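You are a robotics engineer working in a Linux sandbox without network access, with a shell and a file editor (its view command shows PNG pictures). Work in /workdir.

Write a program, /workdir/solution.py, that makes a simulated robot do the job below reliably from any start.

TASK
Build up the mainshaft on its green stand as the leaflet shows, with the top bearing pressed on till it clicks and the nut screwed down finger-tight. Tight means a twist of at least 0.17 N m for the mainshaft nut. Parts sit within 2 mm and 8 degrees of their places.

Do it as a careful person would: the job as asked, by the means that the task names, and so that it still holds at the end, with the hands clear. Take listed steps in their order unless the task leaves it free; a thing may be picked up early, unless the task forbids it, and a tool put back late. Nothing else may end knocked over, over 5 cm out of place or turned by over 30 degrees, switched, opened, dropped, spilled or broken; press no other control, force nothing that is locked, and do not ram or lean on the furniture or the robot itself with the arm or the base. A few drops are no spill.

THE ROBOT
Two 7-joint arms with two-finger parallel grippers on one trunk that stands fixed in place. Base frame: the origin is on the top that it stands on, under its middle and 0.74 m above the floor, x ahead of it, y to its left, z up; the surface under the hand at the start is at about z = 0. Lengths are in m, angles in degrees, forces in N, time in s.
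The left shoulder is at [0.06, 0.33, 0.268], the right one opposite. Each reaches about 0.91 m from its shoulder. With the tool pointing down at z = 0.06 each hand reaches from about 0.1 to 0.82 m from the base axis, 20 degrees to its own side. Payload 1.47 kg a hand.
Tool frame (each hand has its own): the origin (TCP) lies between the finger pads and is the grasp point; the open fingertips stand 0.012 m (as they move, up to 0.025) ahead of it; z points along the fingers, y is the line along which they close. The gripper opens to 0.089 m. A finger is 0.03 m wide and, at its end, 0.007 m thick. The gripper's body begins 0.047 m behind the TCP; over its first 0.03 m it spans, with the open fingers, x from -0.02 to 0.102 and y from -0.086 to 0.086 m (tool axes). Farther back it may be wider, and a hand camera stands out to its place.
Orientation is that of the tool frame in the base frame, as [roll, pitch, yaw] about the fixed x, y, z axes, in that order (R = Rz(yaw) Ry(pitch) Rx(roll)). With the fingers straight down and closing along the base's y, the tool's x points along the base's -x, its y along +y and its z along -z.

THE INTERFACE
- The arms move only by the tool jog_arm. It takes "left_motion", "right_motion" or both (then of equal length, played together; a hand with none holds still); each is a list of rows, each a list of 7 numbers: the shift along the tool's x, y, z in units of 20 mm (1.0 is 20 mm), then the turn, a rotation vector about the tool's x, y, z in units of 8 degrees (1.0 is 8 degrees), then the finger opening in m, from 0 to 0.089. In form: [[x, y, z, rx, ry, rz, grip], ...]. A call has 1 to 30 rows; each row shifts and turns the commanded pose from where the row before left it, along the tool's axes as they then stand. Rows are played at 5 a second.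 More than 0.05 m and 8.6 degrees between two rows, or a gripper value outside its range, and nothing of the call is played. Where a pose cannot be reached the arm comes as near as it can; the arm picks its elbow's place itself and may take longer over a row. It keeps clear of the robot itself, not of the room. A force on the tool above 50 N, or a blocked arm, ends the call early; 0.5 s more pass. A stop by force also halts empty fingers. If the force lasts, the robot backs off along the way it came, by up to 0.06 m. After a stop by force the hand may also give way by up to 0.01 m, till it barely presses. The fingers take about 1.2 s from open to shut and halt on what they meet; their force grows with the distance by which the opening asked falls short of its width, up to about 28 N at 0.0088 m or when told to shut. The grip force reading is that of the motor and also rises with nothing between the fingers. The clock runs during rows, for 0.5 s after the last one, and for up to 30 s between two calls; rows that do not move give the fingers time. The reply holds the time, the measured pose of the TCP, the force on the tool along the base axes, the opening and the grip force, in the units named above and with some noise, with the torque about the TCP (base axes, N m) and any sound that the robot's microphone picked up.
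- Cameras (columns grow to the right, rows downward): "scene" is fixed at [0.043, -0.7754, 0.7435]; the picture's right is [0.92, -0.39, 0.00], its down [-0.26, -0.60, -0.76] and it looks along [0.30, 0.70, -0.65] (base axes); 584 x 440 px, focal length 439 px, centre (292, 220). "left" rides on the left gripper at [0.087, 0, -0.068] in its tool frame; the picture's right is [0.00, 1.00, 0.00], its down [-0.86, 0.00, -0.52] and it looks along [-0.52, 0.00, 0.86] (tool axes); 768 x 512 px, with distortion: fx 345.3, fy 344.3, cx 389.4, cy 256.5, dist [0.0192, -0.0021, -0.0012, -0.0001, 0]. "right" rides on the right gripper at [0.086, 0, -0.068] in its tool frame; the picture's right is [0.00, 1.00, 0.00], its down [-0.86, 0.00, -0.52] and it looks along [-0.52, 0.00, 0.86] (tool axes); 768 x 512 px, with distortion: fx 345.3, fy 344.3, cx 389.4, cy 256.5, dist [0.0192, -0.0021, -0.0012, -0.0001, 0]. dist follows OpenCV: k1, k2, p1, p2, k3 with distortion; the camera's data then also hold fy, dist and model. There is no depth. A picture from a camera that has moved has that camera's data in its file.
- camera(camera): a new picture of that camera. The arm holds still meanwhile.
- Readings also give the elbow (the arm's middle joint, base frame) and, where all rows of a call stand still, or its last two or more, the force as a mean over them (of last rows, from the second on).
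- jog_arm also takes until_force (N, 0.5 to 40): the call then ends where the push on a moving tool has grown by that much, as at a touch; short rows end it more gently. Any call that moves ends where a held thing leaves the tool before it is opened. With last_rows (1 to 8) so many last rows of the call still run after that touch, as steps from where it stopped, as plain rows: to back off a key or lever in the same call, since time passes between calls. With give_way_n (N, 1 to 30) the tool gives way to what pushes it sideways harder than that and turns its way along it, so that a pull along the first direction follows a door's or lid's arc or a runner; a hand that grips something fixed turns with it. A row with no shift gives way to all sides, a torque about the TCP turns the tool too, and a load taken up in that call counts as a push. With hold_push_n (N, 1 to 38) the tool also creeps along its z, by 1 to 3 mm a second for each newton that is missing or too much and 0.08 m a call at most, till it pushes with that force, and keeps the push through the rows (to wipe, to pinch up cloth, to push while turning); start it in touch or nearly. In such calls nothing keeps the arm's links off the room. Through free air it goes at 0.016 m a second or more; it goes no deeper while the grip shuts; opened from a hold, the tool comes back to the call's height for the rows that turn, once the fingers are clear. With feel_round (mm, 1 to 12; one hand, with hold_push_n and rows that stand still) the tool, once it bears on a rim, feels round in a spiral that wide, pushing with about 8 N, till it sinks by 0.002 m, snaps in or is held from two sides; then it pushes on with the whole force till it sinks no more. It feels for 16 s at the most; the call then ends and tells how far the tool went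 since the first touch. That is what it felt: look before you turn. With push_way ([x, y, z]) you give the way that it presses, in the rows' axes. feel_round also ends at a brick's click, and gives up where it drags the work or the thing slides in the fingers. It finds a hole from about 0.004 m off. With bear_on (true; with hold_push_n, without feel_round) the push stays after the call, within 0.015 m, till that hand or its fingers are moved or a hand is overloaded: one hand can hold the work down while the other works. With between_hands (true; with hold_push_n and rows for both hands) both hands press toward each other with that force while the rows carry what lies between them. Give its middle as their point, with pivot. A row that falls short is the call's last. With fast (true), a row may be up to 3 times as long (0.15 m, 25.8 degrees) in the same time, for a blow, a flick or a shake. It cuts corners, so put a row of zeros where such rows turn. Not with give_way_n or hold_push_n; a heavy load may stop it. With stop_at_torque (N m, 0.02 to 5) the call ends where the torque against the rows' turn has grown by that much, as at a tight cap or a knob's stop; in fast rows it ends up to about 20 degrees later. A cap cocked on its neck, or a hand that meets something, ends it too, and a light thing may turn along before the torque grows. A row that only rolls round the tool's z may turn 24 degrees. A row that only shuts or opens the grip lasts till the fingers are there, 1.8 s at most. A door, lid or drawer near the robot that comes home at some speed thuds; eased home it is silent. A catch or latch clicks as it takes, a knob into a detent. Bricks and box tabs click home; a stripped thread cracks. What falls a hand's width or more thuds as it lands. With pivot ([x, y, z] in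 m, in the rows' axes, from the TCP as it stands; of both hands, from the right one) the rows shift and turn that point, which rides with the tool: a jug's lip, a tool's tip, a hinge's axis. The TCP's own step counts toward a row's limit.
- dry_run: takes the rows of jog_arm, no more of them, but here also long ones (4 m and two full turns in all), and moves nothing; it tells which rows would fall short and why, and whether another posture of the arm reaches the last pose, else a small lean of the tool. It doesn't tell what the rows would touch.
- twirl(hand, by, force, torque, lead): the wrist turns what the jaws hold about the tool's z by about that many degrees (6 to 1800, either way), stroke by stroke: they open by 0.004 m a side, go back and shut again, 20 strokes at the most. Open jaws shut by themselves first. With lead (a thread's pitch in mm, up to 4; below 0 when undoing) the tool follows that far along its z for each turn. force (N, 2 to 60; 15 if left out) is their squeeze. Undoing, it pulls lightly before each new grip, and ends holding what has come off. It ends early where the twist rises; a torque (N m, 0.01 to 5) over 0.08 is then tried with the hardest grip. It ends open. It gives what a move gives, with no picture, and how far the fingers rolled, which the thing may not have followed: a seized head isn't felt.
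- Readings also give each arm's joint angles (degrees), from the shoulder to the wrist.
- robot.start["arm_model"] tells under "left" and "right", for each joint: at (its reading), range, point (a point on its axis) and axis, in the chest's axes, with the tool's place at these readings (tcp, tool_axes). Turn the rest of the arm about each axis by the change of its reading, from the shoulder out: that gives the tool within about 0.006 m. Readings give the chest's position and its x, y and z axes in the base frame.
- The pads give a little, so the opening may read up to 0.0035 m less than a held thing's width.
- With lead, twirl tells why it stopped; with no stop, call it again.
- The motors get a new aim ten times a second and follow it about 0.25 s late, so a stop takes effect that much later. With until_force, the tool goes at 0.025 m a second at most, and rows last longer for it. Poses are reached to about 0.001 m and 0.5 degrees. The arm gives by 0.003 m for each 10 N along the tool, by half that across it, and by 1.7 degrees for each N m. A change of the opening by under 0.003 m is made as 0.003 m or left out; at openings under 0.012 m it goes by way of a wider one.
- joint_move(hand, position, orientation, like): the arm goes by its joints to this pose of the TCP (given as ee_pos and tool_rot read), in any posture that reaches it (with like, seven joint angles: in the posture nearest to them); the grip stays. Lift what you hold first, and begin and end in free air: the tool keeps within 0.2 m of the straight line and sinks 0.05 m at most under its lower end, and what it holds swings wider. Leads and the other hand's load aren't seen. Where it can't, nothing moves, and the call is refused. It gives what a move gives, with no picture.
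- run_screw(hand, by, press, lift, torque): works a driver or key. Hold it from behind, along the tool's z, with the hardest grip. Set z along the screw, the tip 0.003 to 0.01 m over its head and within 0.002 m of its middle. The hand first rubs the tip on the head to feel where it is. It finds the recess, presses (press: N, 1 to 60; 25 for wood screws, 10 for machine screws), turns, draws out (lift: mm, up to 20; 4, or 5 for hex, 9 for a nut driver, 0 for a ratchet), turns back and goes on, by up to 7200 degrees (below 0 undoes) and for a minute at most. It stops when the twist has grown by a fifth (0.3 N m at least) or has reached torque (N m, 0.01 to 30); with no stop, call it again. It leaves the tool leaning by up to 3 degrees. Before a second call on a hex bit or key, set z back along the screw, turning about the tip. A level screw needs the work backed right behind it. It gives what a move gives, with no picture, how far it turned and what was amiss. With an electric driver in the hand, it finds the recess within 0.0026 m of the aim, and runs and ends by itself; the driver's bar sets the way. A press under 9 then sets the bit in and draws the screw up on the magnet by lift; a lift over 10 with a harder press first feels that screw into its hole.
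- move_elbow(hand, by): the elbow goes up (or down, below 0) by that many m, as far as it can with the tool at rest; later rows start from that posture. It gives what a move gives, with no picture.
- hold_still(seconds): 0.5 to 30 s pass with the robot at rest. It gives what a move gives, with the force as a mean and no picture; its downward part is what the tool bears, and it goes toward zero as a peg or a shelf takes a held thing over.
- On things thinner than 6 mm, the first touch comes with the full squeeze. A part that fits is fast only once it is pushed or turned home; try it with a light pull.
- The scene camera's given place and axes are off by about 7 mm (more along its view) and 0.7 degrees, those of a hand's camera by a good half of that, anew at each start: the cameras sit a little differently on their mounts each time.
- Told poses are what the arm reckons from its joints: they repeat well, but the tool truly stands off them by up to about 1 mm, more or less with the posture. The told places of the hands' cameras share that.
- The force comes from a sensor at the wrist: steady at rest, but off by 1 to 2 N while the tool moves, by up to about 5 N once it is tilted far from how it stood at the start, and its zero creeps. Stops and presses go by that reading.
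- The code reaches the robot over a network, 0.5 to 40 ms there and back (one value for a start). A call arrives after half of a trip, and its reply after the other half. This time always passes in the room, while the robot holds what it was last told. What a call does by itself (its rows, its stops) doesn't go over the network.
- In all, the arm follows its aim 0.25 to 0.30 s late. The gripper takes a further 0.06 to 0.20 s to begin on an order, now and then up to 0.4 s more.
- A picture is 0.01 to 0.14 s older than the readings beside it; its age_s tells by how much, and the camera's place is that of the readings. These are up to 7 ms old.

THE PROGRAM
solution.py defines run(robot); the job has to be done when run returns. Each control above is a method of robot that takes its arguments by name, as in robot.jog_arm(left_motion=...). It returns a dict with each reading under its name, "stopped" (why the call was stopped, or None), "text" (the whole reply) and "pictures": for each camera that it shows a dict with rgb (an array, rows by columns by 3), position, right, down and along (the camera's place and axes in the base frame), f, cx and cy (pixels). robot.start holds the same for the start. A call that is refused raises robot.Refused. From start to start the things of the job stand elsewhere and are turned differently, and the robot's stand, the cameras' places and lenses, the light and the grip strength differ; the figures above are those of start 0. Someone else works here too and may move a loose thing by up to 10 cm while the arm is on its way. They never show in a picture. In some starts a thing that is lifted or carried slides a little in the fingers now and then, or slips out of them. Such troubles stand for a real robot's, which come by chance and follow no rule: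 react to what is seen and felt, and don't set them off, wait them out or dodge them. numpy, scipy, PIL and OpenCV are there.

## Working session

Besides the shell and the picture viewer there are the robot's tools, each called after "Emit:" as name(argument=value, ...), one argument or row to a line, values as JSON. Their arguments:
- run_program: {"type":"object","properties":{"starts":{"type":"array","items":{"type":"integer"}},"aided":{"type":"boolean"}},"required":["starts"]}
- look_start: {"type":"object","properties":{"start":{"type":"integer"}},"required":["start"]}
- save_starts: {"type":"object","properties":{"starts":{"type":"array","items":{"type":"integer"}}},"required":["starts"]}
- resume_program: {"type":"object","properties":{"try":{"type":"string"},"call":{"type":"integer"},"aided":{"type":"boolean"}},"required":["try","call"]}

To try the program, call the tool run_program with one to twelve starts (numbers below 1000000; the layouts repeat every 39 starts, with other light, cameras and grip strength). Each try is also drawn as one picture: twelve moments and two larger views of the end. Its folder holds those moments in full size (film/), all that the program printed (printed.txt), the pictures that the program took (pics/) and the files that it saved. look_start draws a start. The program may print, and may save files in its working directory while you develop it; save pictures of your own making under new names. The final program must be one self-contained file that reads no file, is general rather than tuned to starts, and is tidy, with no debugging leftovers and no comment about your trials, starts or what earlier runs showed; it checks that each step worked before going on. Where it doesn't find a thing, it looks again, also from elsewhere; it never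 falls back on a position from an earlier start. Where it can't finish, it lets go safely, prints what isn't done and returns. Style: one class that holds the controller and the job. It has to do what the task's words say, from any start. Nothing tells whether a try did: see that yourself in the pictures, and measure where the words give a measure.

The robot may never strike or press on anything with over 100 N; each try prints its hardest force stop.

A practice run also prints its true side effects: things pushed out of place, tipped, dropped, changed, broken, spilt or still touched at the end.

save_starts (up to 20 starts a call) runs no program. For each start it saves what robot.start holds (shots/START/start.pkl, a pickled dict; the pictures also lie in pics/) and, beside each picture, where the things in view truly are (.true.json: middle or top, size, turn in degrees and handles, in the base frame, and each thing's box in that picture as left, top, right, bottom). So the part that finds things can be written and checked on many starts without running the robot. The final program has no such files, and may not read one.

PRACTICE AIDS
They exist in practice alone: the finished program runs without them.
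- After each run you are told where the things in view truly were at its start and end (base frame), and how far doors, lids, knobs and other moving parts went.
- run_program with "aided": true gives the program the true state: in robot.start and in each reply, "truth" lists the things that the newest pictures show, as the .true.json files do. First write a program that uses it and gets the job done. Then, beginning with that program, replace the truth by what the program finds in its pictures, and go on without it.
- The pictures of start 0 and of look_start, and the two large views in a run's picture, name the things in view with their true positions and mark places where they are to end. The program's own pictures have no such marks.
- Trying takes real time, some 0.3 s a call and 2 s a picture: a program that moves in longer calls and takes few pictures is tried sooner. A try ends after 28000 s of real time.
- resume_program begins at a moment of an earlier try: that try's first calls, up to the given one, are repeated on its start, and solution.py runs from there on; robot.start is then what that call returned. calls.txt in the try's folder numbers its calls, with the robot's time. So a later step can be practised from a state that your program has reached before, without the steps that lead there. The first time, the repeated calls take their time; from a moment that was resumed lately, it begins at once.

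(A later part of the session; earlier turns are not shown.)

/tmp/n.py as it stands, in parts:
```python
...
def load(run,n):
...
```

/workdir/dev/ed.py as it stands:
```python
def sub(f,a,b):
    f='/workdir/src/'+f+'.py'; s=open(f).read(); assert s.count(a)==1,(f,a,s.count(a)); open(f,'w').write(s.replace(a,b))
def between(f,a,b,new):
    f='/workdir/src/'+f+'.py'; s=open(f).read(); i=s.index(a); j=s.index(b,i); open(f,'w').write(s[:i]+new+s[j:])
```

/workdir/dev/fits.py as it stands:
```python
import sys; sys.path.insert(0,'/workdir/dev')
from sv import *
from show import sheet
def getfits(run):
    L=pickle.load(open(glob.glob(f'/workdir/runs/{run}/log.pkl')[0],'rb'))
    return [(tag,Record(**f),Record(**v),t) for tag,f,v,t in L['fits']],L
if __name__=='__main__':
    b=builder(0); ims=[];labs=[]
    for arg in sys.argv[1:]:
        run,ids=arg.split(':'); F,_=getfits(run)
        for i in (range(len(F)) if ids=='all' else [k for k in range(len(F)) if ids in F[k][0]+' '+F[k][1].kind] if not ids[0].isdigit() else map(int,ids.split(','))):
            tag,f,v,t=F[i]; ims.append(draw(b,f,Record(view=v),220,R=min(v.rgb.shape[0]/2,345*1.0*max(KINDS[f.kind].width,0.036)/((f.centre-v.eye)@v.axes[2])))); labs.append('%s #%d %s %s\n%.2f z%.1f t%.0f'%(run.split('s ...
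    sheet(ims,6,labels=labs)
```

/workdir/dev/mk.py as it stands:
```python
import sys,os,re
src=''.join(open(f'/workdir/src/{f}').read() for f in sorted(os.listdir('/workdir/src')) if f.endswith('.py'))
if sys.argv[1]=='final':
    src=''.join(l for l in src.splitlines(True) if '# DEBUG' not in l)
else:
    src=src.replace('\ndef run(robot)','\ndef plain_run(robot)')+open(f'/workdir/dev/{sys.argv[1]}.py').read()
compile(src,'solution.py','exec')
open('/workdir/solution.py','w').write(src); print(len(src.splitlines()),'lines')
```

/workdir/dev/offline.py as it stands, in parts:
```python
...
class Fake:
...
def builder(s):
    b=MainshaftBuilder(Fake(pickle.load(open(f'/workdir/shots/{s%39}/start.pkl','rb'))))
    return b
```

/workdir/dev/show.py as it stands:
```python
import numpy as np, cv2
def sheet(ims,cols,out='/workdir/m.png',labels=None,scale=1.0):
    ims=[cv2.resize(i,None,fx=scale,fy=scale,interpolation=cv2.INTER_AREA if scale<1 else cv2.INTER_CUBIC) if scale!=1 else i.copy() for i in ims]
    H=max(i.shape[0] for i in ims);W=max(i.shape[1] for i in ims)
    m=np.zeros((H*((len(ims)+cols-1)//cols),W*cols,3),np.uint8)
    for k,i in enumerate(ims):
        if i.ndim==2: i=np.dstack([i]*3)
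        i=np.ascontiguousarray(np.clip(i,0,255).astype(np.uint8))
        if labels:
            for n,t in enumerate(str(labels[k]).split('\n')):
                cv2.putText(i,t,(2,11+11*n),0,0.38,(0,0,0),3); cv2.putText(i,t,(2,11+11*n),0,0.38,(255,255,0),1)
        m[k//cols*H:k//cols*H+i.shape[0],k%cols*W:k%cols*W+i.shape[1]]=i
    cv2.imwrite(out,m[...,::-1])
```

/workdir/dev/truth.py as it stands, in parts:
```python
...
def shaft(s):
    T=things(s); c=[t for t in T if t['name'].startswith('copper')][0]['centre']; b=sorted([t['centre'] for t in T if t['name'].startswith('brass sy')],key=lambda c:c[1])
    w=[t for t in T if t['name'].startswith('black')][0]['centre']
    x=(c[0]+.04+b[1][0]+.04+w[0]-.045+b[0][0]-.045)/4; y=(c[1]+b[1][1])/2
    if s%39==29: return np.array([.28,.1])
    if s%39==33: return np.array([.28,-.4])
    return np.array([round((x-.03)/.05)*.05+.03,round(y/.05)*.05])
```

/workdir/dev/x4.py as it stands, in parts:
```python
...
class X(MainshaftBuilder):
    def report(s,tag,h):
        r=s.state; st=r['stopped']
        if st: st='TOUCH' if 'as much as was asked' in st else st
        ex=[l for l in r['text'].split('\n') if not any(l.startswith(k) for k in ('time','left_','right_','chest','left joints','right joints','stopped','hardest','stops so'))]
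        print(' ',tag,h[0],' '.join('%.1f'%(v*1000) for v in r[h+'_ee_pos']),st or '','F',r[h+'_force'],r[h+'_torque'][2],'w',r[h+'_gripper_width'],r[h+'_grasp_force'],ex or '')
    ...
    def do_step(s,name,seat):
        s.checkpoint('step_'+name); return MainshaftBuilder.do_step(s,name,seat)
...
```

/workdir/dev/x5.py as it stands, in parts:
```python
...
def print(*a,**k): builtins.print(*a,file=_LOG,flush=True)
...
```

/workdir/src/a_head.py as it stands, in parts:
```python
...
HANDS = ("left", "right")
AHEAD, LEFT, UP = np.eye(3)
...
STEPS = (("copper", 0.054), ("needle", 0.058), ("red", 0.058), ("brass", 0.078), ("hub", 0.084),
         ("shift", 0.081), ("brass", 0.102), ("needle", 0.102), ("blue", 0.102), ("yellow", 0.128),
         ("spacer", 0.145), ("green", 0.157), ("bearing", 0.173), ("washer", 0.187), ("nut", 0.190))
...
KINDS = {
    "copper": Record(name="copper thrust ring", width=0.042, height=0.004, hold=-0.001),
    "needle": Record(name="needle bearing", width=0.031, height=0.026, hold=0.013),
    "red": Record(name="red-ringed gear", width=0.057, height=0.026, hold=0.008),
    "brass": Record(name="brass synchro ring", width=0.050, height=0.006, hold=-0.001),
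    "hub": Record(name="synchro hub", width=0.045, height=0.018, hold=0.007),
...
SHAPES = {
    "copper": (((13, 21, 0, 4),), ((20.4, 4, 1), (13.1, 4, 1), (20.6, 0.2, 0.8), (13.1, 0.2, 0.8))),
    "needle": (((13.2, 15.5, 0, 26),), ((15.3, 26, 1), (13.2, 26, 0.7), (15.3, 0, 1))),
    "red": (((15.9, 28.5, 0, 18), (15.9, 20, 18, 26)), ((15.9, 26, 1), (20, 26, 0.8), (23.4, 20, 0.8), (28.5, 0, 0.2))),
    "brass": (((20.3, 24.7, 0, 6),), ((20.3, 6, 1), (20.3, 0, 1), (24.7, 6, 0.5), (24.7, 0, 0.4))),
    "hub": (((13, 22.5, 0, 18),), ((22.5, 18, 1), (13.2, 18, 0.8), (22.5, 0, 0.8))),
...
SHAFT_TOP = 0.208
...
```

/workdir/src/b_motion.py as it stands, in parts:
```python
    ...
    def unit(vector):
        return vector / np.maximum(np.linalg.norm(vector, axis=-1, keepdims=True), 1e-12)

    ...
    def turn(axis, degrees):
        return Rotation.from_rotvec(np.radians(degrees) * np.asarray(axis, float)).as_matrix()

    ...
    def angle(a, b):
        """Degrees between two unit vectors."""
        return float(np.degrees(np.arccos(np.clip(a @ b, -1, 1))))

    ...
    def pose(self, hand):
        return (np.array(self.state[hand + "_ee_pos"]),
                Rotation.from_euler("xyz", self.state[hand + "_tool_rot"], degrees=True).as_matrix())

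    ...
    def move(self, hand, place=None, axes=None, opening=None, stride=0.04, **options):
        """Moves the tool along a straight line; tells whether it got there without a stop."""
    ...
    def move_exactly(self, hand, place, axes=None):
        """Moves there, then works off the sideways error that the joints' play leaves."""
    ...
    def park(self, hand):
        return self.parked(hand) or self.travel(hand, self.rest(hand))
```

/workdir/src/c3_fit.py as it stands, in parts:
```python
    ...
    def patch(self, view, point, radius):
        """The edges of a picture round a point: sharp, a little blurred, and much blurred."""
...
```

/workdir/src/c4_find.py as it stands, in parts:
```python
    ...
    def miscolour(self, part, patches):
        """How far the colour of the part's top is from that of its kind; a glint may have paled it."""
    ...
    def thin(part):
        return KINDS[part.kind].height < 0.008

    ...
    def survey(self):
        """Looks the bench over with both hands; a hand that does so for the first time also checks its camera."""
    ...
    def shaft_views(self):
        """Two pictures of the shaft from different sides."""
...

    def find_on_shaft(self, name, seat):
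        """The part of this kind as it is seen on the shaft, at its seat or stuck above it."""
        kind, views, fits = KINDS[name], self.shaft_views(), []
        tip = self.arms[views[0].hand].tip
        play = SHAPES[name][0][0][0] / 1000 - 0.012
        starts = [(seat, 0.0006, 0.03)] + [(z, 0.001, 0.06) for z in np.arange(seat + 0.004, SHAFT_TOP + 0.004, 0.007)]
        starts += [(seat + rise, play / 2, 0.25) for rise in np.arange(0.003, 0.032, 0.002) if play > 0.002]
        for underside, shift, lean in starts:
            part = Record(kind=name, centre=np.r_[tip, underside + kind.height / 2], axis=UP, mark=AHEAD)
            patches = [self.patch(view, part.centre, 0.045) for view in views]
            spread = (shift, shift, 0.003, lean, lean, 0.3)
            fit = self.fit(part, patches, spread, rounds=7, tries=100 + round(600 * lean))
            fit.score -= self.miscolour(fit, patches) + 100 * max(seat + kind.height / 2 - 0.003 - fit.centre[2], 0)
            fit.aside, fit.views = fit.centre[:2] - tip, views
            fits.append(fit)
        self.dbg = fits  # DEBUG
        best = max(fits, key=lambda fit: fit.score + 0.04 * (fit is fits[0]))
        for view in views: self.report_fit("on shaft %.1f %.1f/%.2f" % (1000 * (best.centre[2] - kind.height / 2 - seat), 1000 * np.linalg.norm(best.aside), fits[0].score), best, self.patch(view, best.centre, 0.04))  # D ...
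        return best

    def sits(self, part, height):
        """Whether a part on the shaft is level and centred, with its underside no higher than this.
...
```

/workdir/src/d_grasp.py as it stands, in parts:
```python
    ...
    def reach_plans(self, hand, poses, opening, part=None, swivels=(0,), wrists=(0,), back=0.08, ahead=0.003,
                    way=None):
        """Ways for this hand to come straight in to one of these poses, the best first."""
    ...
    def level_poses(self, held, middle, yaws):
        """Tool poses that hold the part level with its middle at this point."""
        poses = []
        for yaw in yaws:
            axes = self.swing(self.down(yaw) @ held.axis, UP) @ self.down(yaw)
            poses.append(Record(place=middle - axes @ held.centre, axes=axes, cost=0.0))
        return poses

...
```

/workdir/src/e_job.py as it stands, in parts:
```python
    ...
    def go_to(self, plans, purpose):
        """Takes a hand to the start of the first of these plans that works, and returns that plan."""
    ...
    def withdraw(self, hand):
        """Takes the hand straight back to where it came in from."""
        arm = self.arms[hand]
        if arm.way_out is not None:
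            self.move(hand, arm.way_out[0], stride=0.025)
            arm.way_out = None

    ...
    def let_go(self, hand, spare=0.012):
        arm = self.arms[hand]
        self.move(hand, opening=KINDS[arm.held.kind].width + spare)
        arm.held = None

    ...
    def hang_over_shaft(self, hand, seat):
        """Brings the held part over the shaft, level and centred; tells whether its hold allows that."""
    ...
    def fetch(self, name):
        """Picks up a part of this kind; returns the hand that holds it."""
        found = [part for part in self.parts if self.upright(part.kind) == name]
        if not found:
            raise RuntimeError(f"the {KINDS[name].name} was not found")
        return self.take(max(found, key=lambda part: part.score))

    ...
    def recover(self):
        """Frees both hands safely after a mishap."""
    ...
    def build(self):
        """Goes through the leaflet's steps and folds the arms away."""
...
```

View /workdir/m.png

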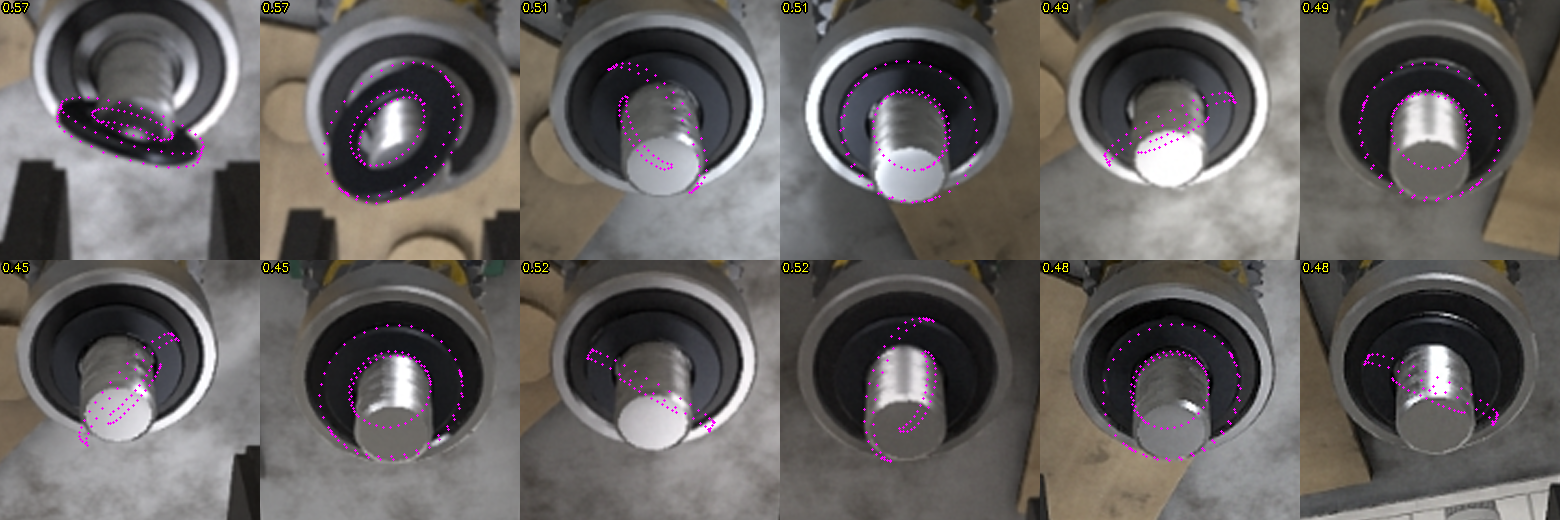

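```bash
cd /workdir; python - <<'E'
import sys; sys.path.insert(0,'dev')
from ed import *
between('c4_find','    def find_on_shaft(','        self.dbg = fits  # DEBUG','''    def poses_on_shaft(self, name, seat, tip):
        """The poses that a part may have on the shaft, each with the doubt about its place and its lean.

        It may be on its seat or stuck above it; a thin ring that has fallen may also hang hooked on the tip.
        """
        kind, bore = KINDS[name], SHAPES[name][0][0][0] / 1000
        starts = [(seat, 0.0006, 0.03)] + [(z, 0.001, 0.06) for z in np.arange(seat + 0.004, SHAFT_TOP + 0.004, 0.007)]
        starts += [(seat + rise, bore / 2 - 0.006, 0.25) for rise in np.arange(0.003, 0.032, 0.002) if bore > 0.014]
        for underside, shift, lean in starts:
            part = Record(kind=name, centre=np.r_[tip, underside + kind.height / 2], axis=UP, mark=AHEAD)
            yield part, (shift, shift, 0.003, lean, lean, 0.3)
        for yaw in range(0, 360, 30) if self.mishaps and self.thin(part) else ():
            axes = self.turn(UP, yaw) @ self.turn(LEFT, 68)
            centre = np.r_[tip, SHAFT_TOP] + 0.002 * self.turn(UP, yaw)[:, 0] + axes @ (bore, 0, kind.height / 2)
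            yield Record(kind=name, centre=centre, axis=axes[:, 2], mark=axes[:, 0]), (0.0015,) * 3 + (0.15,) * 3

    def find_on_shaft(self, name, seat):
        """The part of this kind as it is seen on the shaft."""
        kind, views, fits = KINDS[name], self.shaft_views(), []
        tip = self.arms[views[0].hand].tip
        for part, spread in self.poses_on_shaft(name, seat, tip):
            patches = [self.patch(view, part.centre, 0.045) for view in views]
            fit = self.fit(part, patches, spread, rounds=7, tries=100 + round(600 * spread[3]))
            fit.score -= self.miscolour(fit, patches) + 100 * max(seat + kind.height / 2 - 0.003 - fit.centre[2], 0)
            fit.aside, fit.views = fit.centre[:2] - tip, views
            fits.append(fit)
''')
E
cat > /tmp/w2.py <<'E'
import sys; sys.path.insert(0,'/workdir/dev')
from fits import *
b=builder(0); Refused=Fake.Refused; b.mishaps=1
np.set_printoptions(suppress=True)
for r in ['055_start1131']+[x.split('/')[-1] for x in sorted(glob.glob('/workdir/runs/040_*'))]:
    d=pickle.load(open(sorted(glob.glob('/workdir/runs/'+r+'/ck_*'))[-1],'rb'))
    for h in HANDS: b.arms[h].grey=d['arms'][h]['grey']
    F,_=getfits(r); o=[]
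    for name,seat in (STEPS[0],STEPS[3],STEPS[6],STEPS[13]):
        ids=[i for i,f in enumerate(F) if 'on shaft' in f[0] and f[1].kind==name and abs(f[1].centre[2]-seat)<0.012][-2:]
        if not ids: continue
        views=[F[i][2] for i in ids]; f0=F[ids[0]][1]; b.arms[views[0].hand].tip=f0.centre[:2]-f0.aside
        b.shaft_views=lambda:views; b.report_fit=lambda *a:0
        f=b.find_on_shaft(name,seat); hk=max(b.dbg[-12:],key=lambda f:f.score)
        o.append('%s %d %.2f hk %.2f z%.0f t%.0f'%(name,b.sits(f,seat),f.score,hk.score,hk.centre[2]*1000,b.angle(hk.axis,UP)))
    print(r,' | '.join(o))
E
python /tmp/w2.py; grep -n -B3 -A6 "^.* 142[0-9]\.[0-9]" runs/055_start1131/calls.txt | cut -c1-140 | head -30; ls runs/055_start1131/ | grep -E "washer|nut"; cat dev/x5.py | tail -20
```

```text
055_start1131 copper 1 0.91 hk 0.18 z197 t63 | brass 1 0.91 hk 0.15 z188 t81 | brass 1 0.76 hk 0.19 z189 t93 | washer 0 0.56 hk 0.56 z201 t71
040_start156 copper 1 0.84 hk 0.18 z195 t81 | brass 1 0.79 hk 0.36 z190 t90 | brass 1 0.75 hk 0.18 z190 t92 | washer 1 0.59 hk 0.37 z200 t72
040_start158 copper 1 0.78 hk 0.18 z197 t67 | brass 1 0.72 hk 0.16 z194 t82 | brass 1 0.83 hk 0.18 z189 t93 | washer 1 0.54 hk 0.41 z200 t70
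040_start160 copper 1 0.86 hk 0.26 z196 t79 | brass 1 0.79 hk 0.25 z190 t82 | brass 1 0.78 hk 0.19 z189 t79 | washer 1 0.53 hk 0.35 z202 t64
040_start162 copper 1 0.85 hk 0.28 z196 t83 | brass 1 0.83 hk 0.26 z188 t80 | brass 1 0.80 hk 0.21 z189 t63 | washer 1 0.54 hk 0.46 z201 t47
040_start163 copper 1 0.71 hk 0.14 z197 t68 | brass 1 0.80 hk 0.20 z189 t98 | brass 1 0.74 hk 0.24 z193 t92 | washer 1 0.51 hk 0.36 z201 t58
040_start166 copper 1 0.83 hk 0.18 z196 t66 | brass 1 0.77 hk 0.21 z191 t78 | brass 1 0.79 hk 0.15 z189 t81 | washer 1 0.54 hk 0.38 z200 t74
040_start169 copper 1 0.95 hk 0.21 z197 t73 | brass 1 0.94 hk 0.38 z194 t74 | brass 1 0.75 hk 0.22 z189 t93 | washer 1 0.48 hk 0.36 z203 t48
040_start170 copper 1 0.89 hk 0.28 z195 t73 | brass 1 0.86 hk 0.21 z188 t77 | brass 1 0.85 hk 0.19 z190 t94 | washer 1 0.58 hk 0.35 z200 t61
040_start172 copper 1 0.81 hk 0.31 z197 t62 | brass 1 0.83 hk 0.22 z187 t83 | brass 1 0.69 hk 0.24 z189 t87 | washer 1 0.52 hk 0.36 z201 t60
040_start174 copper 1 0.81 hk 0.20 z196 t77 | brass 1 0.75 hk 0.24 z191 t81 | brass 1 0.75 hk 0.24 z191 t89 | washer 1 0.54 hk 0.39 z200 t51
040_start176 copper 1 0.90 hk 0.25 z197 t78 | brass 1 0.85 hk 0.27 z190 t89 | brass 1 0.77 hk 0.33 z189 t92 | washer 1 0.57 hk 0.43 z201 t54
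040_start178 copper 1 0.88 hk 0.30 z195 t90 | brass 1 0.81 hk 0.51 z188 t69 | brass 1 0.75 hk 0.50 z189 t72 | washer 1 0.51 hk 0.43 z201 t58
980-980 1416.2 s jog_arm
981-981 1418.0 s joint_move
982-982 1419.0 s joint_move
983:983 1420.2 s jog_arm
984:984 1421.7 s hold_still
985:985 1422.5 s jog_arm
986:986 1425.8 s joint_move
987:987 1428.2 s joint_move
988-988 1431.3 s joint_move
989-989 1434.7 s joint_move
990-990 1434.8 s camera
991-991 1438.1 s joint_move
992-992 1438.2 s camera
993-993 1439.0 s joint_move
ck_01395.3_step_washer.pkl
ck_01422.5_step_washer.pkl
ck_01442.4_step_nut.pkl
ck_01522.8_lead_nut.pkl
ck_01566.4_lead_nut.pkl
    x=X(robot); x.fits=[]; x.surveys=[]; t0=time.time()
    try: x.build()
    finally:
        print('real',round(time.time()-t0),'sim',x.state['time'])
        pickle.dump(dict(fits=x.fits,surveys=x.surveys[:3]),open('log.pkl','wb'))
        builtins.print('needed',x.needed)

def run(robot):
    import glob
    t=robot.start['time']
    x=restore(robot,glob.glob('/workdir/runs/%s/ck_*surveyed.pkl'%('045_start180' if t<1000 else '044_start181'))[0])
    x.failures=(RuntimeError, ValueError, IndexError, robot.Refused)
    for h,a in x.arms.items(): a.aim=x.pose(h)
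    x.mishaps=5
    x.random=np.random.default_rng(1)
    try:
        x.mishaps=0
        x.do_step(*STEPS[-len(x.needed)])
    except RuntimeError as e: print('FAILED',e)
    finally: pickle.dump(dict(fits=x.fits,surveys=x.surveys[:3]),open('log.pkl','wb'))
```

```bash
cd /workdir; sed '/^def run(robot)/,$d' dev/x4.py > dev/x11.py; cat >> dev/x11.py <<'E'
def run(robot):
    import __main__; __main__.Refused=robot.Refused
    class U(pickle.Unpickler):
        def find_class(s,m,n): return robot.Refused if n=='Refused' else super().find_class(m,n)
    x=X(robot); d=U(open('/workdir/runs/055_start1131/ck_01422.5_step_washer.pkl','rb')).load(); vars(x).update(d)
    x.arms={h:Record(**dict(a,held=a['held'] and Record(**a['held']))) for h,a in d['arms'].items()}; x.parts=[Record(**p) for p in d['parts']]; x.boards=[Record(**p) for p in d['boards']]
    x.fits=[]; x.surveys=[]
    for h,a in x.arms.items(): a.aim=x.pose(h)
    try: x.build()
    finally: pickle.dump(dict(fits=x.fits,surveys=[]),open('log.pkl','wb'))
E
python dev/mk.py x11
```

```text
1953 lines
```

Emit:
resume_program(
  try="055_start1131",
  call=985,
)

```text
start 1131: the program ran to its end; ended at 1752 s after 134 calls; force stops 0; side effects: none; picture: runs/056_start1131/film.png
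truly, at the start (base frame, m): copper thrust ring middle [0.252, -0.112, 0.019], turned -89.0 degrees; needle bearing middle [0.191, 0.269, 0.017], turned 4.0 degrees; red-ringed gear middle [0.428, 0.178, 0.022], turned -147.0 degrees; brass synchro ring middle [0.243, 0.124, 0.02], turned -59.0 degrees; synchro hub middle [0.078, -0.134, 0.009], turned -127.0 degrees; grooved shift sleeve middle [0.328, 0.121, 0.021], turned -37.0 degrees; brass synchro ring middle [0.339, -0.195, 0.02], turned -23.0 degrees; needle bearing middle [0.422, -0.198, 0.022], turned 7.0 degrees; blue-ringed gear middle [0.423, -0.311, 0.022], turned -160.0 degrees; yellow-ringed gear middle [0.386, 0.015, 0.009], turned 166.0 degrees; distance sleeve middle [0.221, 0.32, 0.015], turned 159.0 degrees; green-ringed gear middle [0.122, -0.041, 0.008], turned -113.0 degrees; black lock washer middle [0.332, 0.291, 0.019], turned 51.0 degrees; mainshaft bearing middle [0.182, -0.405, 0.007], turned -74.0 degrees; mainshaft nut middle [0.083, 0.23, 0.007], turned 60.0 degrees; mainshaft leaflet middle [0.619, -0.069, 0.133], turned -92.0 degrees
truly, at the end (base frame, m): red-ringed gear middle [0.281, 0.0, 0.071], turned 9.0 degrees; brass synchro ring middle [0.28, 0.0, 0.105], turned -96.0 degrees; grooved shift sleeve middle [0.28, 0.0, 0.093], turned -80.0 degrees; blue-ringed gear middle [0.28, 0.001, 0.115], turned -123.0 degrees; yellow-ringed gear middle [0.28, 0.0, 0.137], turned 148.0 degrees; distance sleeve middle [0.231, 0.305, 0.015], turned 145.0 degrees; green-ringed gear middle [0.28, 0.0, 0.153], turned -88.0 degrees; black lock washer middle [0.281, 0.0, 0.189], turned -113.0 degrees; mainshaft bearing middle [0.28, 0.0, 0.18], turned 29.0 degrees; mainshaft nut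 middle [0.28, 0.0, 0.197], turned -167.0 degrees; pump gear middle [0.26, 0.41, 0.036], turned -90.0 degrees; wooden gear block middle [0.26, 0.41, 0.013], turned -90.0 degrees
```

```bash
cd /workdir; cut -c1-180 runs/056_start1131/log.txt; grep -E "DROPPED|Mishap" runs/055_start1131/log.txt
```

```text
== washer 1413.3
change washer 0.046 [0.048, 0.071]
survey 16 views 1485.0 {'left': (True, array([  1.1,  -4.2,   5.9,  -7.5, -12.3,   6.3])), 'right': (True, array([-0.7, -0.2,  2.1, -3.8,  3.8,  4.7]))} 2 boards
  nut 82 230 6 t0 0.91; washer 367 34 2 t0 0.83
far entry [ 44.  -4.  -0. 132.   0.  52. 119.]
plan left 255 0 0.018 1.49 [ 44.   3.  -0. 136.   0.  41. 119.]
  #0 sight washer [366.4  35.3   2.1] tilt 1 score 0.84
  #1 sight washer [366.8  34.9   1.6] tilt 1 score 0.84
  touch -1.9 l 368.0 35.3 23.7 TOUCH F [2.0, 0.3, 0.7] -0.04 w 0.0484 0.0 
  closed l 367.0 34.2 28.0  F [-0.7, 0.7, 4.5] -0.03 w 0.0185 0.1 
The grip on the lock washer did not hold.
far entry [ 44.  -1.  -0. 134.   0.  47.  29.]
plan left 165 0 0.018 1.24 [ 44.   2.  -0. 136.   0.  41.  29.]
  #2 sight washer [368.   34.2   2. ] tilt 4 score 0.81
  #3 sight washer [367.5  34.3   0.8] tilt 2 score 0.80
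  touch -2.6 l 368.3 34.6 23.0 TOUCH F [0.1, 0.1, 1.4] -0.03 w 0.0484 0.0 
  closed l 368.0 34.9 25.1  F [0.2, -0.1, 0.4] -0.02 w 0.03 28.1 
  #4 held washer [278.2   0.  262.1] tilt 0 score 0.79
     held [ 0.2  0.  23.6] -> [-0.8  0.  23.8] pitch 0.2 -> -0.3
  lower 185.0 -> 205.2 l 279.8 -0.9 230.5 TOUCH F [0.1, 0.0, 0.3] -0.02 w 0.03 28.6 
  STOP 1543.0 stopped in row 3 (left hand): it sank and bears again, or is held from two sides; the commanded pose is now the measured one
  felt -> 187.0 l 279.9 -0.1 212.3 stopped in row 3 (left hand): it sank and bears again, or is held from two sides; the commanded pose is now the measured one F [-0.1, 0.1, 0.9] -
  lower 185.0 -> 187.0 l 280.0 -0.2 212.3 TOUCH F [-0.1, 0.1, 0.7] -0.03 w 0.03 28.0 
  #5 on shaft 1.9 0.9/0.52 washer [279.   -1.2 190.4] tilt 0 score 0.52
  #6 on shaft 1.9 0.9/0.52 washer [279.   -1.2 190.4] tilt 0 score 0.52
== nut 1550.6
plan left 90.25409071471414 35 0.018 2.39 [ 59. -27.  27. 163.   7.  77. -13.]
  #7 sight nut [ 82.4 229.3   6.6] tilt 1 score 0.85
  #8 sight nut [ 82.5 229.4   6.5] tilt 1 score 0.88
  closed l 82.3 221.0 30.7  F [0.3, 0.1, 1.1] -0.03 w 0.0241 27.6 
  #9 held nut [278.7   0.2 262.5] tilt 0 score 0.69
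     held [ 7.1 -0.  24.6] -> [ 6.1  0.  25.1] pitch 35.1 -> 35.6
  lower 188.0 -> 199.3 l 288.7 -0.4 229.7 TOUCH F [-0.2, -0.6, 0.7] -0.01 w 0.0241 28.1 
  #10 on shaft 9.3 0.4/0.70 nut [278.9  -0.6 205.8] tilt 1 score 0.70
  #11 on shaft 9.3 0.4/0.70 nut [278.9  -0.6 205.8] tilt 1 score 0.70
  twirl l 279.3 -0.1 223.5  F [0.1, -0.2, 0.3] -0.03 w 0.0412 0.1 ['fingers rolled: 1010.0', 'strokes: 7']
  twirl l 280.1 -0.3 219.3  F [0.2, 0.0, 0.2] -0.02 w 0.0372 0.1 ['fingers rolled: 1050.0', 'strokes: 7']
  STOP 1739.1 the twist at the wrist rose to the torque asked for
  twirl l 280.5 0.2 218.3 the twist at the wrist rose to the torque asked for F [0.3, 0.0, 0.3] -0.02 w 0.0412 0.0 ['fingers rolled: 63.0', 'strokes: 3']
  #12 on shaft 0.4 0.3/0.59 nut [278.9  -0.6 196.9] tilt 0 score 0.59
  #13 on shaft 0.4 0.3/0.59 nut [278.9  -0.6 196.9] tilt 0 score 0.59
The mainshaft is built up, with the bearing pressed home and the nut tight.
DROPPED needle [ 60.7 -63.9 277.6]
Mishap: the needle bearing slipped out of the fingers.
Mishap: the needle bearing slipped out of the fingers.
DROPPED red [ 44.7  29.8 284.4]
Mishap: the red-ringed gear slipped out of the fingers.
DROPPED bearing [   6.3 -345.6  177.9]
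Mishap: the mainshaft bearing slipped out of the fingers.
DROPPED washer [  1.3   3.4 283.3]
Mishap: the lock washer slipped out of the fingers.
```

```bash
cd /workdir; sed '/^def run(robot)/,$d' dev/x4.py > dev/x12.py; cat >> dev/x12.py <<'E'
def run(robot):
    import os
    n=int(os.getcwd().split('start')[-1]); x=X(robot); x.fits=[]; x.surveys=[]
    try:
        x.survey(); x.last_look=x.shaft_views()
        for i in ((0,13) if n%2 else (13,)):
            name,seat=STEPS[i]; x.needed=[k for k,_ in STEPS[i:]]
            h=x.fetch(name); arm=x.arms[h]; held=arm.held; kind=KINDS[name]; bore=SHAPES[name][0][0][0]/1000
            x.hang_over_shaft(h,seat); x.withdraw(h); poses=[]
            for yaw in range(0,360,20):
                lv=x.level_poses(held,np.zeros(3),[yaw])[0]; d=x.turn(UP,yaw)[:,0]
                T=x.turn(np.cross(UP,d),-(52 if name=='washer' else 60)); ax=T@UP; low=x.unit(-UP+ax[2]*ax)
                c=np.r_[arm.shaft,SHAFT_TOP+0.0015]+0.0015*x.unit(low*(1,1,0))+bore*low+ax*kind.height/2
                poses.append(Record(place=c+T@lv.place,axes=T@lv.axes,cost=x.random.uniform(0,1)))
            pl=x.go_to(x.reach_plans(h,poses,kind.width+0.008,swivels=(0,-30,30),wrists=(0,-70,70),back=0.05,way=UP),'hook')
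            x.move(h,pl.place,pl.axes,stride=0.005,until_force=2); x.report('hook',h); x.let_go(h); x.withdraw(h)
            x.on_the_shaft=None; x.mishaps=1; x.stack_top=0.06
            print('HOOKED',name)
            try: x.do_step(name,seat)
            except RuntimeError as e: print('FAILED',e); x.recover()
        for h in HANDS: x.park(h)
    finally: pickle.dump(dict(fits=x.fits,surveys=[]),open('log.pkl','wb'))
E
python dev/mk.py x12
```

```text
1965 lines
```

Emit:
run_program(
  starts=[1301,1302,1303],
)

```text
start 1301: the program ran to its end; ended at 327 s after 198 calls; force stops 0; side effects: ms washer on the floor; picture: runs/057_start1301/film.png
truly, at the start (base frame, m): copper thrust ring middle [0.252, -0.009, 0.019], turned -88.0 degrees; needle bearing middle [0.123, 0.469, 0.013], turned -6.0 degrees; red-ringed gear middle [0.395, 0.268, 0.022], turned 125.0 degrees; brass synchro ring middle [0.232, 0.229, 0.02], turned -58.0 degrees; grooved shift sleeve middle [0.369, 0.142, 0.012], turned 55.0 degrees; brass synchro ring middle [0.34, -0.091, 0.02], turned -22.0 degrees; needle bearing middle [0.173, -0.097, 0.013], turned 41.0 degrees; yellow-ringed gear middle [0.216, 0.334, 0.018], turned -27.0 degrees; distance sleeve middle [0.441, 0.388, 0.015], turned 104.0 degrees; green-ringed gear middle [0.432, -0.219, 0.014], turned -9.0 degrees; black lock washer middle [0.321, 0.397, 0.019], turned 52.0 degrees; mainshaft bearing middle [0.428, -0.009, 0.016], turned 63.0 degrees; mainshaft nut middle [0.453, 0.096, 0.007], turned -120.0 degrees; flange nut middle [0.29, 0.624, 0.082], turned -90.0 degrees; pump cover middle [0.29, 0.68, 0.069], turned -90.0 degrees; brass wear plate middle [0.29, 0.68, 0.055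], turned -90.0 degrees
truly, at the end (base frame, m): needle bearing middle [0.123, 0.469, 0.013], turned -6.0 degrees; red-ringed gear middle [0.395, 0.268, 0.022], turned 125.0 degrees; brass synchro ring middle [0.232, 0.229, 0.02], turned -58.0 degrees; synchro hub middle [0.109, 0.116, 0.009], turned -163.0 degrees; blue-ringed gear middle [0.149, -0.24, 0.013], turned -85.0 degrees; yellow-ringed gear middle [0.216, 0.334, 0.018], turned -27.0 degrees; distance sleeve middle [0.441, 0.388, 0.015], turned 104.0 degrees; green-ringed gear middle [0.432, -0.219, 0.014], turned -9.0 degrees; flange nut middle [0.29, 0.624, 0.082], turned -90.0 degrees; flange nut middle [0.29, 0.736, 0.082], turned -90.0 degrees; pump cover middle [0.29, 0.68, 0.069], turned -90.0 degrees; brass wear plate middle [0.29, 0.68, 0.055], turned -90.0 degrees; pump gear middle [0.26, 0.51, 0.036], turned -90.0 degrees; wooden gear block middle [0.26, 0.51, 0.013], turned -90.0 degrees

start 1302: the program ran to its end; ended at 159 s after 106 calls; force stops 0; side effects: none; picture: runs/057_start1302/film.png
truly, at the start (base frame, m): copper thrust ring middle [0.229, -0.221, 0.019], turned -88.0 degrees; needle bearing middle [0.168, 0.038, 0.013], turned -133.0 degrees; red-ringed gear middle [0.421, 0.033, 0.022], turned -39.0 degrees; brass synchro ring middle [0.24, 0.02, 0.02], turned -57.0 degrees; synchro hub middle [0.189, -0.382, 0.017], turned -72.0 degrees; grooved shift sleeve middle [0.325, 0.02, 0.021], turned -35.0 degrees; brass synchro ring middle [0.317, -0.303, 0.02], turned -22.0 degrees; needle bearing middle [0.358, -0.403, 0.022], turned 38.0 degrees; blue-ringed gear middle [0.288, -0.528, 0.013], turned -4.0 degrees; yellow-ringed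 gear middle [0.233, 0.199, 0.018], turned -133.0 degrees; distance sleeve middle [0.11, 0.212, 0.006], turned 78.0 degrees; green-ringed gear middle [0.423, -0.113, 0.008], turned -173.0 degrees; black lock washer middle [0.325, 0.19, 0.019], turned 53.0 degrees; mainshaft bearing middle [0.159, -0.08, 0.007], turned 43.0 degrees; mainshaft nut middle [0.44, 0.2, 0.016], turned 32.0 degrees; left gear board middle [0.325, 0.105, 0.009], turned -90.0 degrees
truly, at the end (base frame, m): copper thrust ring middle [0.229, -0.221, 0.019], turned -88.0 degrees; needle bearing middle [0.168, 0.038, 0.013], turned -133.0 degrees; red-ringed gear middle [0.421, 0.033, 0.022], turned -39.0 degrees; brass synchro ring middle [0.24, 0.02, 0.02], turned -57.0 degrees; synchro hub middle [0.189, -0.382, 0.017], turned -72.0 degrees; grooved shift sleeve middle [0.325, 0.02, 0.021], turned -35.0 degrees; needle bearing middle [0.358, -0.403, 0.022], turned 38.0 degrees; blue-ringed gear middle [0.288, -0.528, 0.013], turned -4.0 degrees; yellow-ringed gear middle [0.233, 0.199, 0.018], turned -133.0 degrees; distance sleeve middle [0.11, 0.212, 0.006], turned 78.0 degrees; green-ringed gear middle [0.423, -0.113, 0.008], turned -173.0 degrees; black lock washer middle [0.359, -0.014, 0.011], turned 138.0 degrees; mainshaft bearing middle [0.159, -0.08, 0.007], turned 43.0 degrees; mainshaft nut middle [0.44, 0.2, 0.016], turned 32.0 degrees; pump cover middle [0.29, 0.48, 0.069], turned -90.0 degrees; brass wear plate middle [0.29, 0.48, 0.055], turned -90.0 degrees

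start 1303: the program crashed; ended at 109 s after 82 calls; force stops 0; side effects: none; picture: runs/057_start1303/film.png
truly, at the start (base frame, m): copper thrust ring middle [0.24, -0.22, 0.019], turned -90.0 degrees; needle bearing middle [0.412, -0.096, 0.013], turned -38.0 degrees; red-ringed gear middle [0.425, 0.191, 0.022], turned -76.0 degrees; brass synchro ring middle [0.24, 0.02, 0.02], turned -57.0 degrees; synchro hub middle [0.26, -0.439, 0.015], turned -176.0 degrees; grooved shift sleeve middle [0.349, 0.08, 0.021], turned -60.0 degrees; brass synchro ring middle [0.325, -0.305, 0.02], turned -24.0 degrees; needle bearing middle [0.415, -0.355, 0.022], turned 149.0 degrees; blue-ringed gear middle [0.117, -0.209, 0.013], turned -104.0 degrees; yellow-ringed gear middle [0.199, -0.073, 0.009], turned 110.0 degrees; distance sleeve middle [0.441, 0.088, 0.015], turned -1.0 degrees; green-ringed gear middle [0.191, -0.141, 0.008], turned -173.0 degrees; black lock washer middle [0.325, 0.19, 0.019], turned 53.0 degrees; mainshaft bearing middle [0.484, -0.472, 0.007], turned -65.0 degrees; mainshaft nut middle [0.16, 0.219, 0.007], turned 12.0 degrees; right gear board middle [0.325, -0.305, 0.009], turned -90.0 degrees
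truly, at the end (base frame, m): copper thrust ring middle [0.251, -0.218, 0.019], turned -89.0 degrees; red-ringed gear middle [0.425, 0.191, 0.022], turned -76.0 degrees; brass synchro ring middle [0.24, 0.02, 0.02], turned -57.0 degrees; synchro hub middle [0.26, -0.439, 0.015], turned -176.0 degrees; grooved shift sleeve middle [0.349, 0.08, 0.021], turned -60.0 degrees; brass synchro ring middle [0.325, -0.305, 0.02], turned -24.0 degrees; needle bearing middle [0.415, -0.355, 0.022], turned 149.0 degrees; blue-ringed gear middle [0.117, -0.209, 0.013], turned -104.0 degrees; yellow-ringed gear middle [0.199, -0.073, 0.009], turned 110.0 degrees; distance sleeve middle [0.441, 0.088, 0.015], turned -1.0 degrees; green-ringed gear middle [0.191, -0.141, 0.008], turned -173.0 degrees; black lock washer middle [0.325, 0.19, 0.019], turned 53.0 degrees; mainshaft bearing middle [0.484, -0.472, 0.007], turned -65.0 degrees; mainshaft nut middle [0.16, 0.219, 0.007], turned 12.0 degrees; right gear board middle [0.325, -0.305, 0.009], turned -90.0 degrees; left gear board middle [0.325, 0.105, 0.009], turned -90.0 degrees
Traceback (most recent call last):
  File "solution.py", line 1951, in run
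    h=x.fetch(name); arm=x.arms[h]; held=arm.held; kind=KINDS[name]; bore=SHAPES[name][0][0][0]/1000
  File "solution.py", line 1823, in fetch
    return self.take(max(found, key=lambda part: part.score))
           ~~~~~~~~~^^^^^^^^^^^^^^^^^^^^^^^^^^^^^^^^^^^^^^^^^
  File "solution.py", line 1492, in take
    self.check_hold(hand)
    ~~~~~~~~~~~~~~~^^^^^^
  File "solution.py", line 1435, in check_hold
    raise RuntimeError(f"the {KINDS[held.kind].name} slipped out of the fingers")
RuntimeError: the copper thrust ring slipped out of the fingers
```

```bash
cd /workdir; for n in 1301 1302; do echo "-- $n"; tail -n +5 runs/057_start$n/log.txt | cut -c1-170 | grep -v -E "gauge|GAUGE|sight"; done; python dev/fits.py "057_start1301:on shaft" "057_start1302:on shaft"
```

```text
-- 1301
plan right 225 0 0.018 0.08 [ 59.  -9.   0. 146.  -0.  43.  14.]
  closed r 252.6 -8.4 40.0  F [0.1, 0.0, 0.5] 0.0 w 0.0407 27.8 
  #2 held copper [280.8  97.8 262.1] tilt 1 score 0.92
     held [-1.1  0.  21. ] -> [-1.4  0.  20.8] pitch -0.0 -> -0.7
  hook r 284.6 71.8 208.7  F [-0.2, -0.4, -0.7] -0.05 w 0.0407 27.8 
   ['heard: thud'] 147.7
HOOKED copper
change copper 0.034 [0.055, 0.037]
FAILED the copper thrust ring was not found
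plan left 135 0 0.018 0.17 [-15. -32.  -0. 165.  -0.  47. -60.]
  closed l 320.5 398.2 40.4  F [-0.2, 0.0, -0.1] 0.01 w 0.0309 28.0 
  #5 held washer [278.9 100.  261.9] tilt 1 score 0.90
     held [-0.2  0.  21.9] -> [-0.5  0.  21.3] pitch 0.2 -> -0.4
  hook l 298.5 83.9 216.8 TOUCH F [-0.7, 0.5, 1.2] -0.03 w 0.0309 28.2 
   ['heard: thud'] 192.2
HOOKED washer
   ['heard: thud, thud'] 196.1
change washer 0.037 [0.051, 0.04]
survey 19 views 278.8 {'left': (True, array([ 1.1,  0.6, -3.3,  3.4,  7.2, -7.2])), 'right': (True, array([-1.4, -3.6, -9.7,  4. , -1.5,  0.5]))} 2 boards
  nut 453 96 6 t0 0.73; washer 216 334 25 t0 0.49
plan left 195 25 0.018 1.88 [ 19. -33. -26. 161.  -8.  74.  18.]
FAILED the lock washer is not where it was seen
-- 1302
plan left 135 0 0.018 0.02 [ 28. -24.   0. 159.   0.  45. -17.]
  closed l 325.4 190.5 40.2  F [-0.3, -0.1, 0.5] 0.01 w 0.0304 27.5 
  #2 held washer [280.9 -97.1 262.1] tilt 0 score 0.89
     held [ 0.3  0.  21.7] -> [-0.5 -0.  22. ] pitch 0.1 -> -0.1
  hook l 299.1 -83.0 217.4  F [0.1, 0.1, -0.5] -0.04 w 0.0304 27.4 
   ['heard: thud'] 138.8
HOOKED washer
change washer 0.036 [0.043, 0.053]
FAILED the lock washer was not foundTraceback (most recent call last):
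  File "/workdir/dev/fits.py", line 13, in <module>
    sheet(ims,6,labels=labs)
    ~~~~~^^^^^^^^^^^^^^^^^^^
  File "/workdir/dev/show.py", line 4, in sheet
    H=max(i.shape[0] for i in ims);W=max(i.shape[1] for i in ims)
ValueError: max() iterable argument is empty
```

```bash
cd /workdir; sed -i "s/((0,13) if n%2 else (13,))/(13,)/; s/-(52 if name=='washer' else 60)/-66/; s/SHAFT_TOP+0.0015\]+0.0015\*x.unit/SHAFT_TOP+0.0003]+0.0012*x.unit/" dev/x12.py; python - <<'E'
s=open('/workdir/dev/x12.py').read()
s=s.replace("x.move(h,pl.place,pl.axes,stride=0.005,until_force=2);","side=x.unit((pl.axes@held.axis)*(1,1,0)); x.move(h,pl.place+0.012*side+0.012*UP,pl.axes,stride=0.02); x.move(h,pl.place+0.012*side+0.002*UP,stride=0.02); x.move_exactly(h,pl.place+0.002*UP); x.move(h,pl.place-0.002*UP,stride=0.002,until_force=1.5);")
s=s.replace("x.on_the_shaft=None; x.mishaps=1;","x.on_the_shaft=None; x.mishaps=1; x.surveyed=False;")
open('/workdir/dev/x12.py','w').write(s)
E
python dev/mk.py x12
```

```text
1965 lines
```

Emit:
run_program(
  starts=[1302,1304],
)

```text
start 1302: the program ran to its end; ended at 284 s after 186 calls; force stops 0; side effects: none; picture: runs/058_start1302/film.png
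truly, at the start (base frame, m): copper thrust ring middle [0.229, -0.221, 0.019], turned -88.0 degrees; needle bearing middle [0.168, 0.038, 0.013], turned -133.0 degrees; red-ringed gear middle [0.421, 0.033, 0.022], turned -39.0 degrees; brass synchro ring middle [0.24, 0.02, 0.02], turned -57.0 degrees; synchro hub middle [0.189, -0.382, 0.017], turned -72.0 degrees; grooved shift sleeve middle [0.325, 0.02, 0.021], turned -35.0 degrees; brass synchro ring middle [0.317, -0.303, 0.02], turned -22.0 degrees; needle bearing middle [0.358, -0.403, 0.022], turned 38.0 degrees; blue-ringed gear middle [0.288, -0.528, 0.013], turned -4.0 degrees; yellow-ringed gear middle [0.233, 0.199, 0.018], turned -133.0 degrees; distance sleeve middle [0.11, 0.212, 0.006], turned 78.0 degrees; green-ringed gear middle [0.423, -0.113, 0.008], turned -173.0 degrees; black lock washer middle [0.325, 0.19, 0.019], turned 53.0 degrees; mainshaft bearing middle [0.159, -0.08, 0.007], turned 43.0 degrees; mainshaft nut middle [0.44, 0.2, 0.016], turned 32.0 degrees; left gear board middle [0.325, 0.105, 0.009], turned -90.0 degrees
truly, at the end (base frame, m): copper thrust ring middle [0.229, -0.221, 0.019], turned -88.0 degrees; red-ringed gear middle [0.421, 0.033, 0.022], turned -39.0 degrees; grooved shift sleeve middle [0.325, 0.02, 0.021], turned -35.0 degrees; brass synchro ring middle [0.317, -0.303, 0.02], turned -22.0 degrees; blue-ringed gear middle [0.288, -0.528, 0.013], turned -4.0 degrees; yellow-ringed gear middle [0.233, 0.199, 0.018], turned -133.0 degrees; distance sleeve middle [0.11, 0.212, 0.006], turned 78.0 degrees; green-ringed gear middle [0.423, -0.113, 0.008], turned -173.0 degrees; black lock washer middle [0.281, -0.1, 0.188], turned -26.0 degrees; mainshaft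 bearing middle [0.159, -0.08, 0.007], turned 43.0 degrees; mainshaft nut middle [0.44, 0.2, 0.016], turned 32.0 degrees

start 1304: the program ran to its end; ended at 341 s after 214 calls; force stops 0; side effects: none; picture: runs/058_start1304/film.png
truly, at the start (base frame, m): copper thrust ring middle [0.24, -0.12, 0.019], turned -90.0 degrees; needle bearing middle [0.437, 0.199, 0.022], turned 70.0 degrees; red-ringed gear middle [0.386, 0.019, 0.013], turned -18.0 degrees; brass synchro ring middle [0.247, 0.113, 0.02], turned -57.0 degrees; synchro hub middle [0.089, -0.065, 0.009], turned 68.0 degrees; grooved shift sleeve middle [0.155, 0.064, 0.012], turned -76.0 degrees; brass synchro ring middle [0.325, -0.205, 0.02], turned -24.0 degrees; needle bearing middle [0.357, -0.363, 0.015], turned 177.0 degrees; blue-ringed gear middle [0.441, -0.211, 0.022], turned 26.0 degrees; yellow-ringed gear middle [0.212, 0.216, 0.018], turned 80.0 degrees; distance sleeve middle [0.42, 0.289, 0.015], turned -98.0 degrees; green-ringed gear middle [0.417, -0.329, 0.017], turned 160.0 degrees; black lock washer middle [0.333, 0.283, 0.019], turned 53.0 degrees; mainshaft bearing middle [0.193, -0.218, 0.014], turned 175.0 degrees; mainshaft nut middle [0.46, -0.044, 0.007], turned -154.0 degrees
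truly, at the end (base frame, m): copper thrust ring middle [0.24, -0.12, 0.019], turned -90.0 degrees; needle bearing middle [0.437, 0.199, 0.022], turned 70.0 degrees; red-ringed gear middle [0.386, 0.019, 0.013], turned -18.0 degrees; brass synchro ring middle [0.247, 0.113, 0.02], turned -57.0 degrees; synchro hub middle [0.089, -0.065, 0.009], turned 68.0 degrees; grooved shift sleeve middle [0.155, 0.064, 0.012], turned -76.0 degrees; brass synchro ring middle [0.325, -0.205, 0.02], turned -24.0 degrees; needle bearing middle [0.357, -0.363, 0.015], turned 177.0 degrees; blue-ringed gear middle [0.441, -0.211, 0.022], turned 26.0 degrees; yellow-ringed gear middle [0.213, 0.215, 0.018], turned 80.0 degrees; distance sleeve middle [0.42, 0.289, 0.015], turned -98.0 degrees; green-ringed gear middle [0.417, -0.329, 0.017], turned 160.0 degrees; black lock washer middle [0.349, -0.003, 0.002], turned 146.0 degrees; mainshaft bearing middle [0.193, -0.218, 0.014], turned 175.0 degrees; mainshaft nut middle [0.46, -0.044, 0.007], turned -154.0 degrees; pump gear middle [0.26, 0.41, 0.036], turned -90.0 degrees
```

```bash
cd /workdir; for n in 1302 1304; do echo "-- $n"; tail -n +8 runs/058_start$n/log.txt | cut -c1-170 | grep -v -E "gauge|GAUGE"; done
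```

```text
-- 1302
  closed l 325.6 190.2 40.7  F [-0.1, -0.3, 0.4] -0.01 w 0.0304 27.6 
  #2 held washer [280.2 -97.9 261.3] tilt 1 score 0.86
     held [-0.4 -0.  22.2] -> [-1.1 -0.  22.6] pitch 0.1 -> -0.8
  hook l 305.8 -89.6 210.6 TOUCH F [0.0, 0.0, -0.6] 0.02 w 0.0304 27.5 
   ['heard: thud'] 145.7
HOOKED washer
change washer 0.039 [0.052, 0.039]
survey 20 views 232.9 {'left': (True, array([ 0.6, -1.6,  3.9, -3. , -0.2, -0.5])), 'right': (True, array([-4.2,  4.5,  3.6,  0.2,  0.8, -1.4]))} 2 boards
  washer 488 -135 2 t0 0.98; nut 441 200 15 t0 0.75
plan right 135 0 0.018 1.89 [ 60.  12. -37. 126.  11.  44.  62.]
  #3 sight washer [ 488.  -135.1    1.3] tilt 2 score 1.05
  #4 sight washer [ 487.7 -135.2    1.3] tilt 1 score 0.98
  touch -2.5 r 488.5 -135.3 23.1 TOUCH F [-0.3, -0.1, 1.2] 0.01 w 0.0488 0.1 
  closed r 488.5 -135.5 25.1  F [0.1, -0.2, 0.4] 0.01 w 0.0304 28.2 
  #5 held washer [ 278.6 -100.1  261.3] tilt 1 score 0.94
     held [-0.7  0.  23.6] -> [-1.5 -0.  24.2] pitch -0.1 -> -0.8
  lower 185.0 -> 193.6 r 281.1 -99.7 219.3 TOUCH F [-0.5, 0.1, -0.2] 0.0 w 0.0299 27.7 
  #6 on shaft 0.4 0.7/0.70 washer [280.5 -99.5 188.9] tilt 2 score 0.70
  #7 on shaft 0.4 0.7/0.70 washer [280.5 -99.5 188.9] tilt 2 score 0.70
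-- 1304
  closed l 334.3 282.0 40.8  F [-0.1, 0.0, 0.3] 0.01 w 0.0307 28.0 
  #2 held washer [279.   -0.8 262.6] tilt 1 score 0.85
     held [-0.3 -0.  22.3] -> [-1.2 -0.  21.8] pitch -0.0 -> -0.8
  hook l 299.8 15.6 210.9 TOUCH F [-0.3, -0.2, 0.6] -0.01 w 0.0307 28.4 
   ['heard: thud'] 151.4
HOOKED washer
change washer 0.031 [0.04, 0.034]
survey 20 views 232.2 {'left': (True, array([-1.7, -0.4,  6.6, -0.9, -3.6, -5.2])), 'right': (True, array([-1.9,  1.2,  6.3, -2.8,  5. ,  4.2]))} 2 boards
  nut 458 -44 16 t0 0.74; washer 213 215 24 t0 0.56
plan left 210 15 0.018 1.83 [ 22. -44.  -0. 170.  13.  65.  45.]
  #3 sight washer [212.5 215.   25.2] tilt 3 score 0.59
  #4 sight washer [212.7 214.9  25.4] tilt 3 score 0.57
  closed l 213.4 215.7 48.4  F [-1.2, 1.2, 1.4] -0.01 w 0.0455 28.1 
The grip on the lock washer did not hold.
plan right 240 -15 0.018 2.1 [ 74.  15.   2. 121.  -9.  30.  22.]
  #5 sight washer [213.2 216.1  25.5] tilt 0 score 0.53
  #6 sight washer [213.2 216.   25.6] tilt 0 score 0.51
  closed r 213.2 215.8 49.1  F [2.2, -0.9, 2.6] 0.03 w 0.0455 28.1 
The grip on the lock washer did not hold.
plan left 120 15 0.018 2.37 [ 42. -36.   0. 164.  -5.  66. -15.]
  #7 sight washer [213.3 214.4  25.7] tilt 4 score 0.53
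  #8 sight washer [213.3 214.9  26. ] tilt 4 score 0.50
  closed l 213.2 214.7 48.9  F [0.6, 0.3, 0.9] -0.01 w 0.0455 27.9 
The grip on the lock washer did not hold.
plan left 150 8 0.018 2.65 [ 36. -45.  -0. 169.   1.  64.   5.]
  #9 sight washer [212.3 215.   26.8] tilt 21 score 0.52
plan left 225 0 0.018 0.71 [ 33. -25.  -0. 158.   3.  68.  77.]
  #10 sight washer [211.3 213.3  25.4] tilt 23 score 0.59
FAILED the lock washer could not be picked up
```

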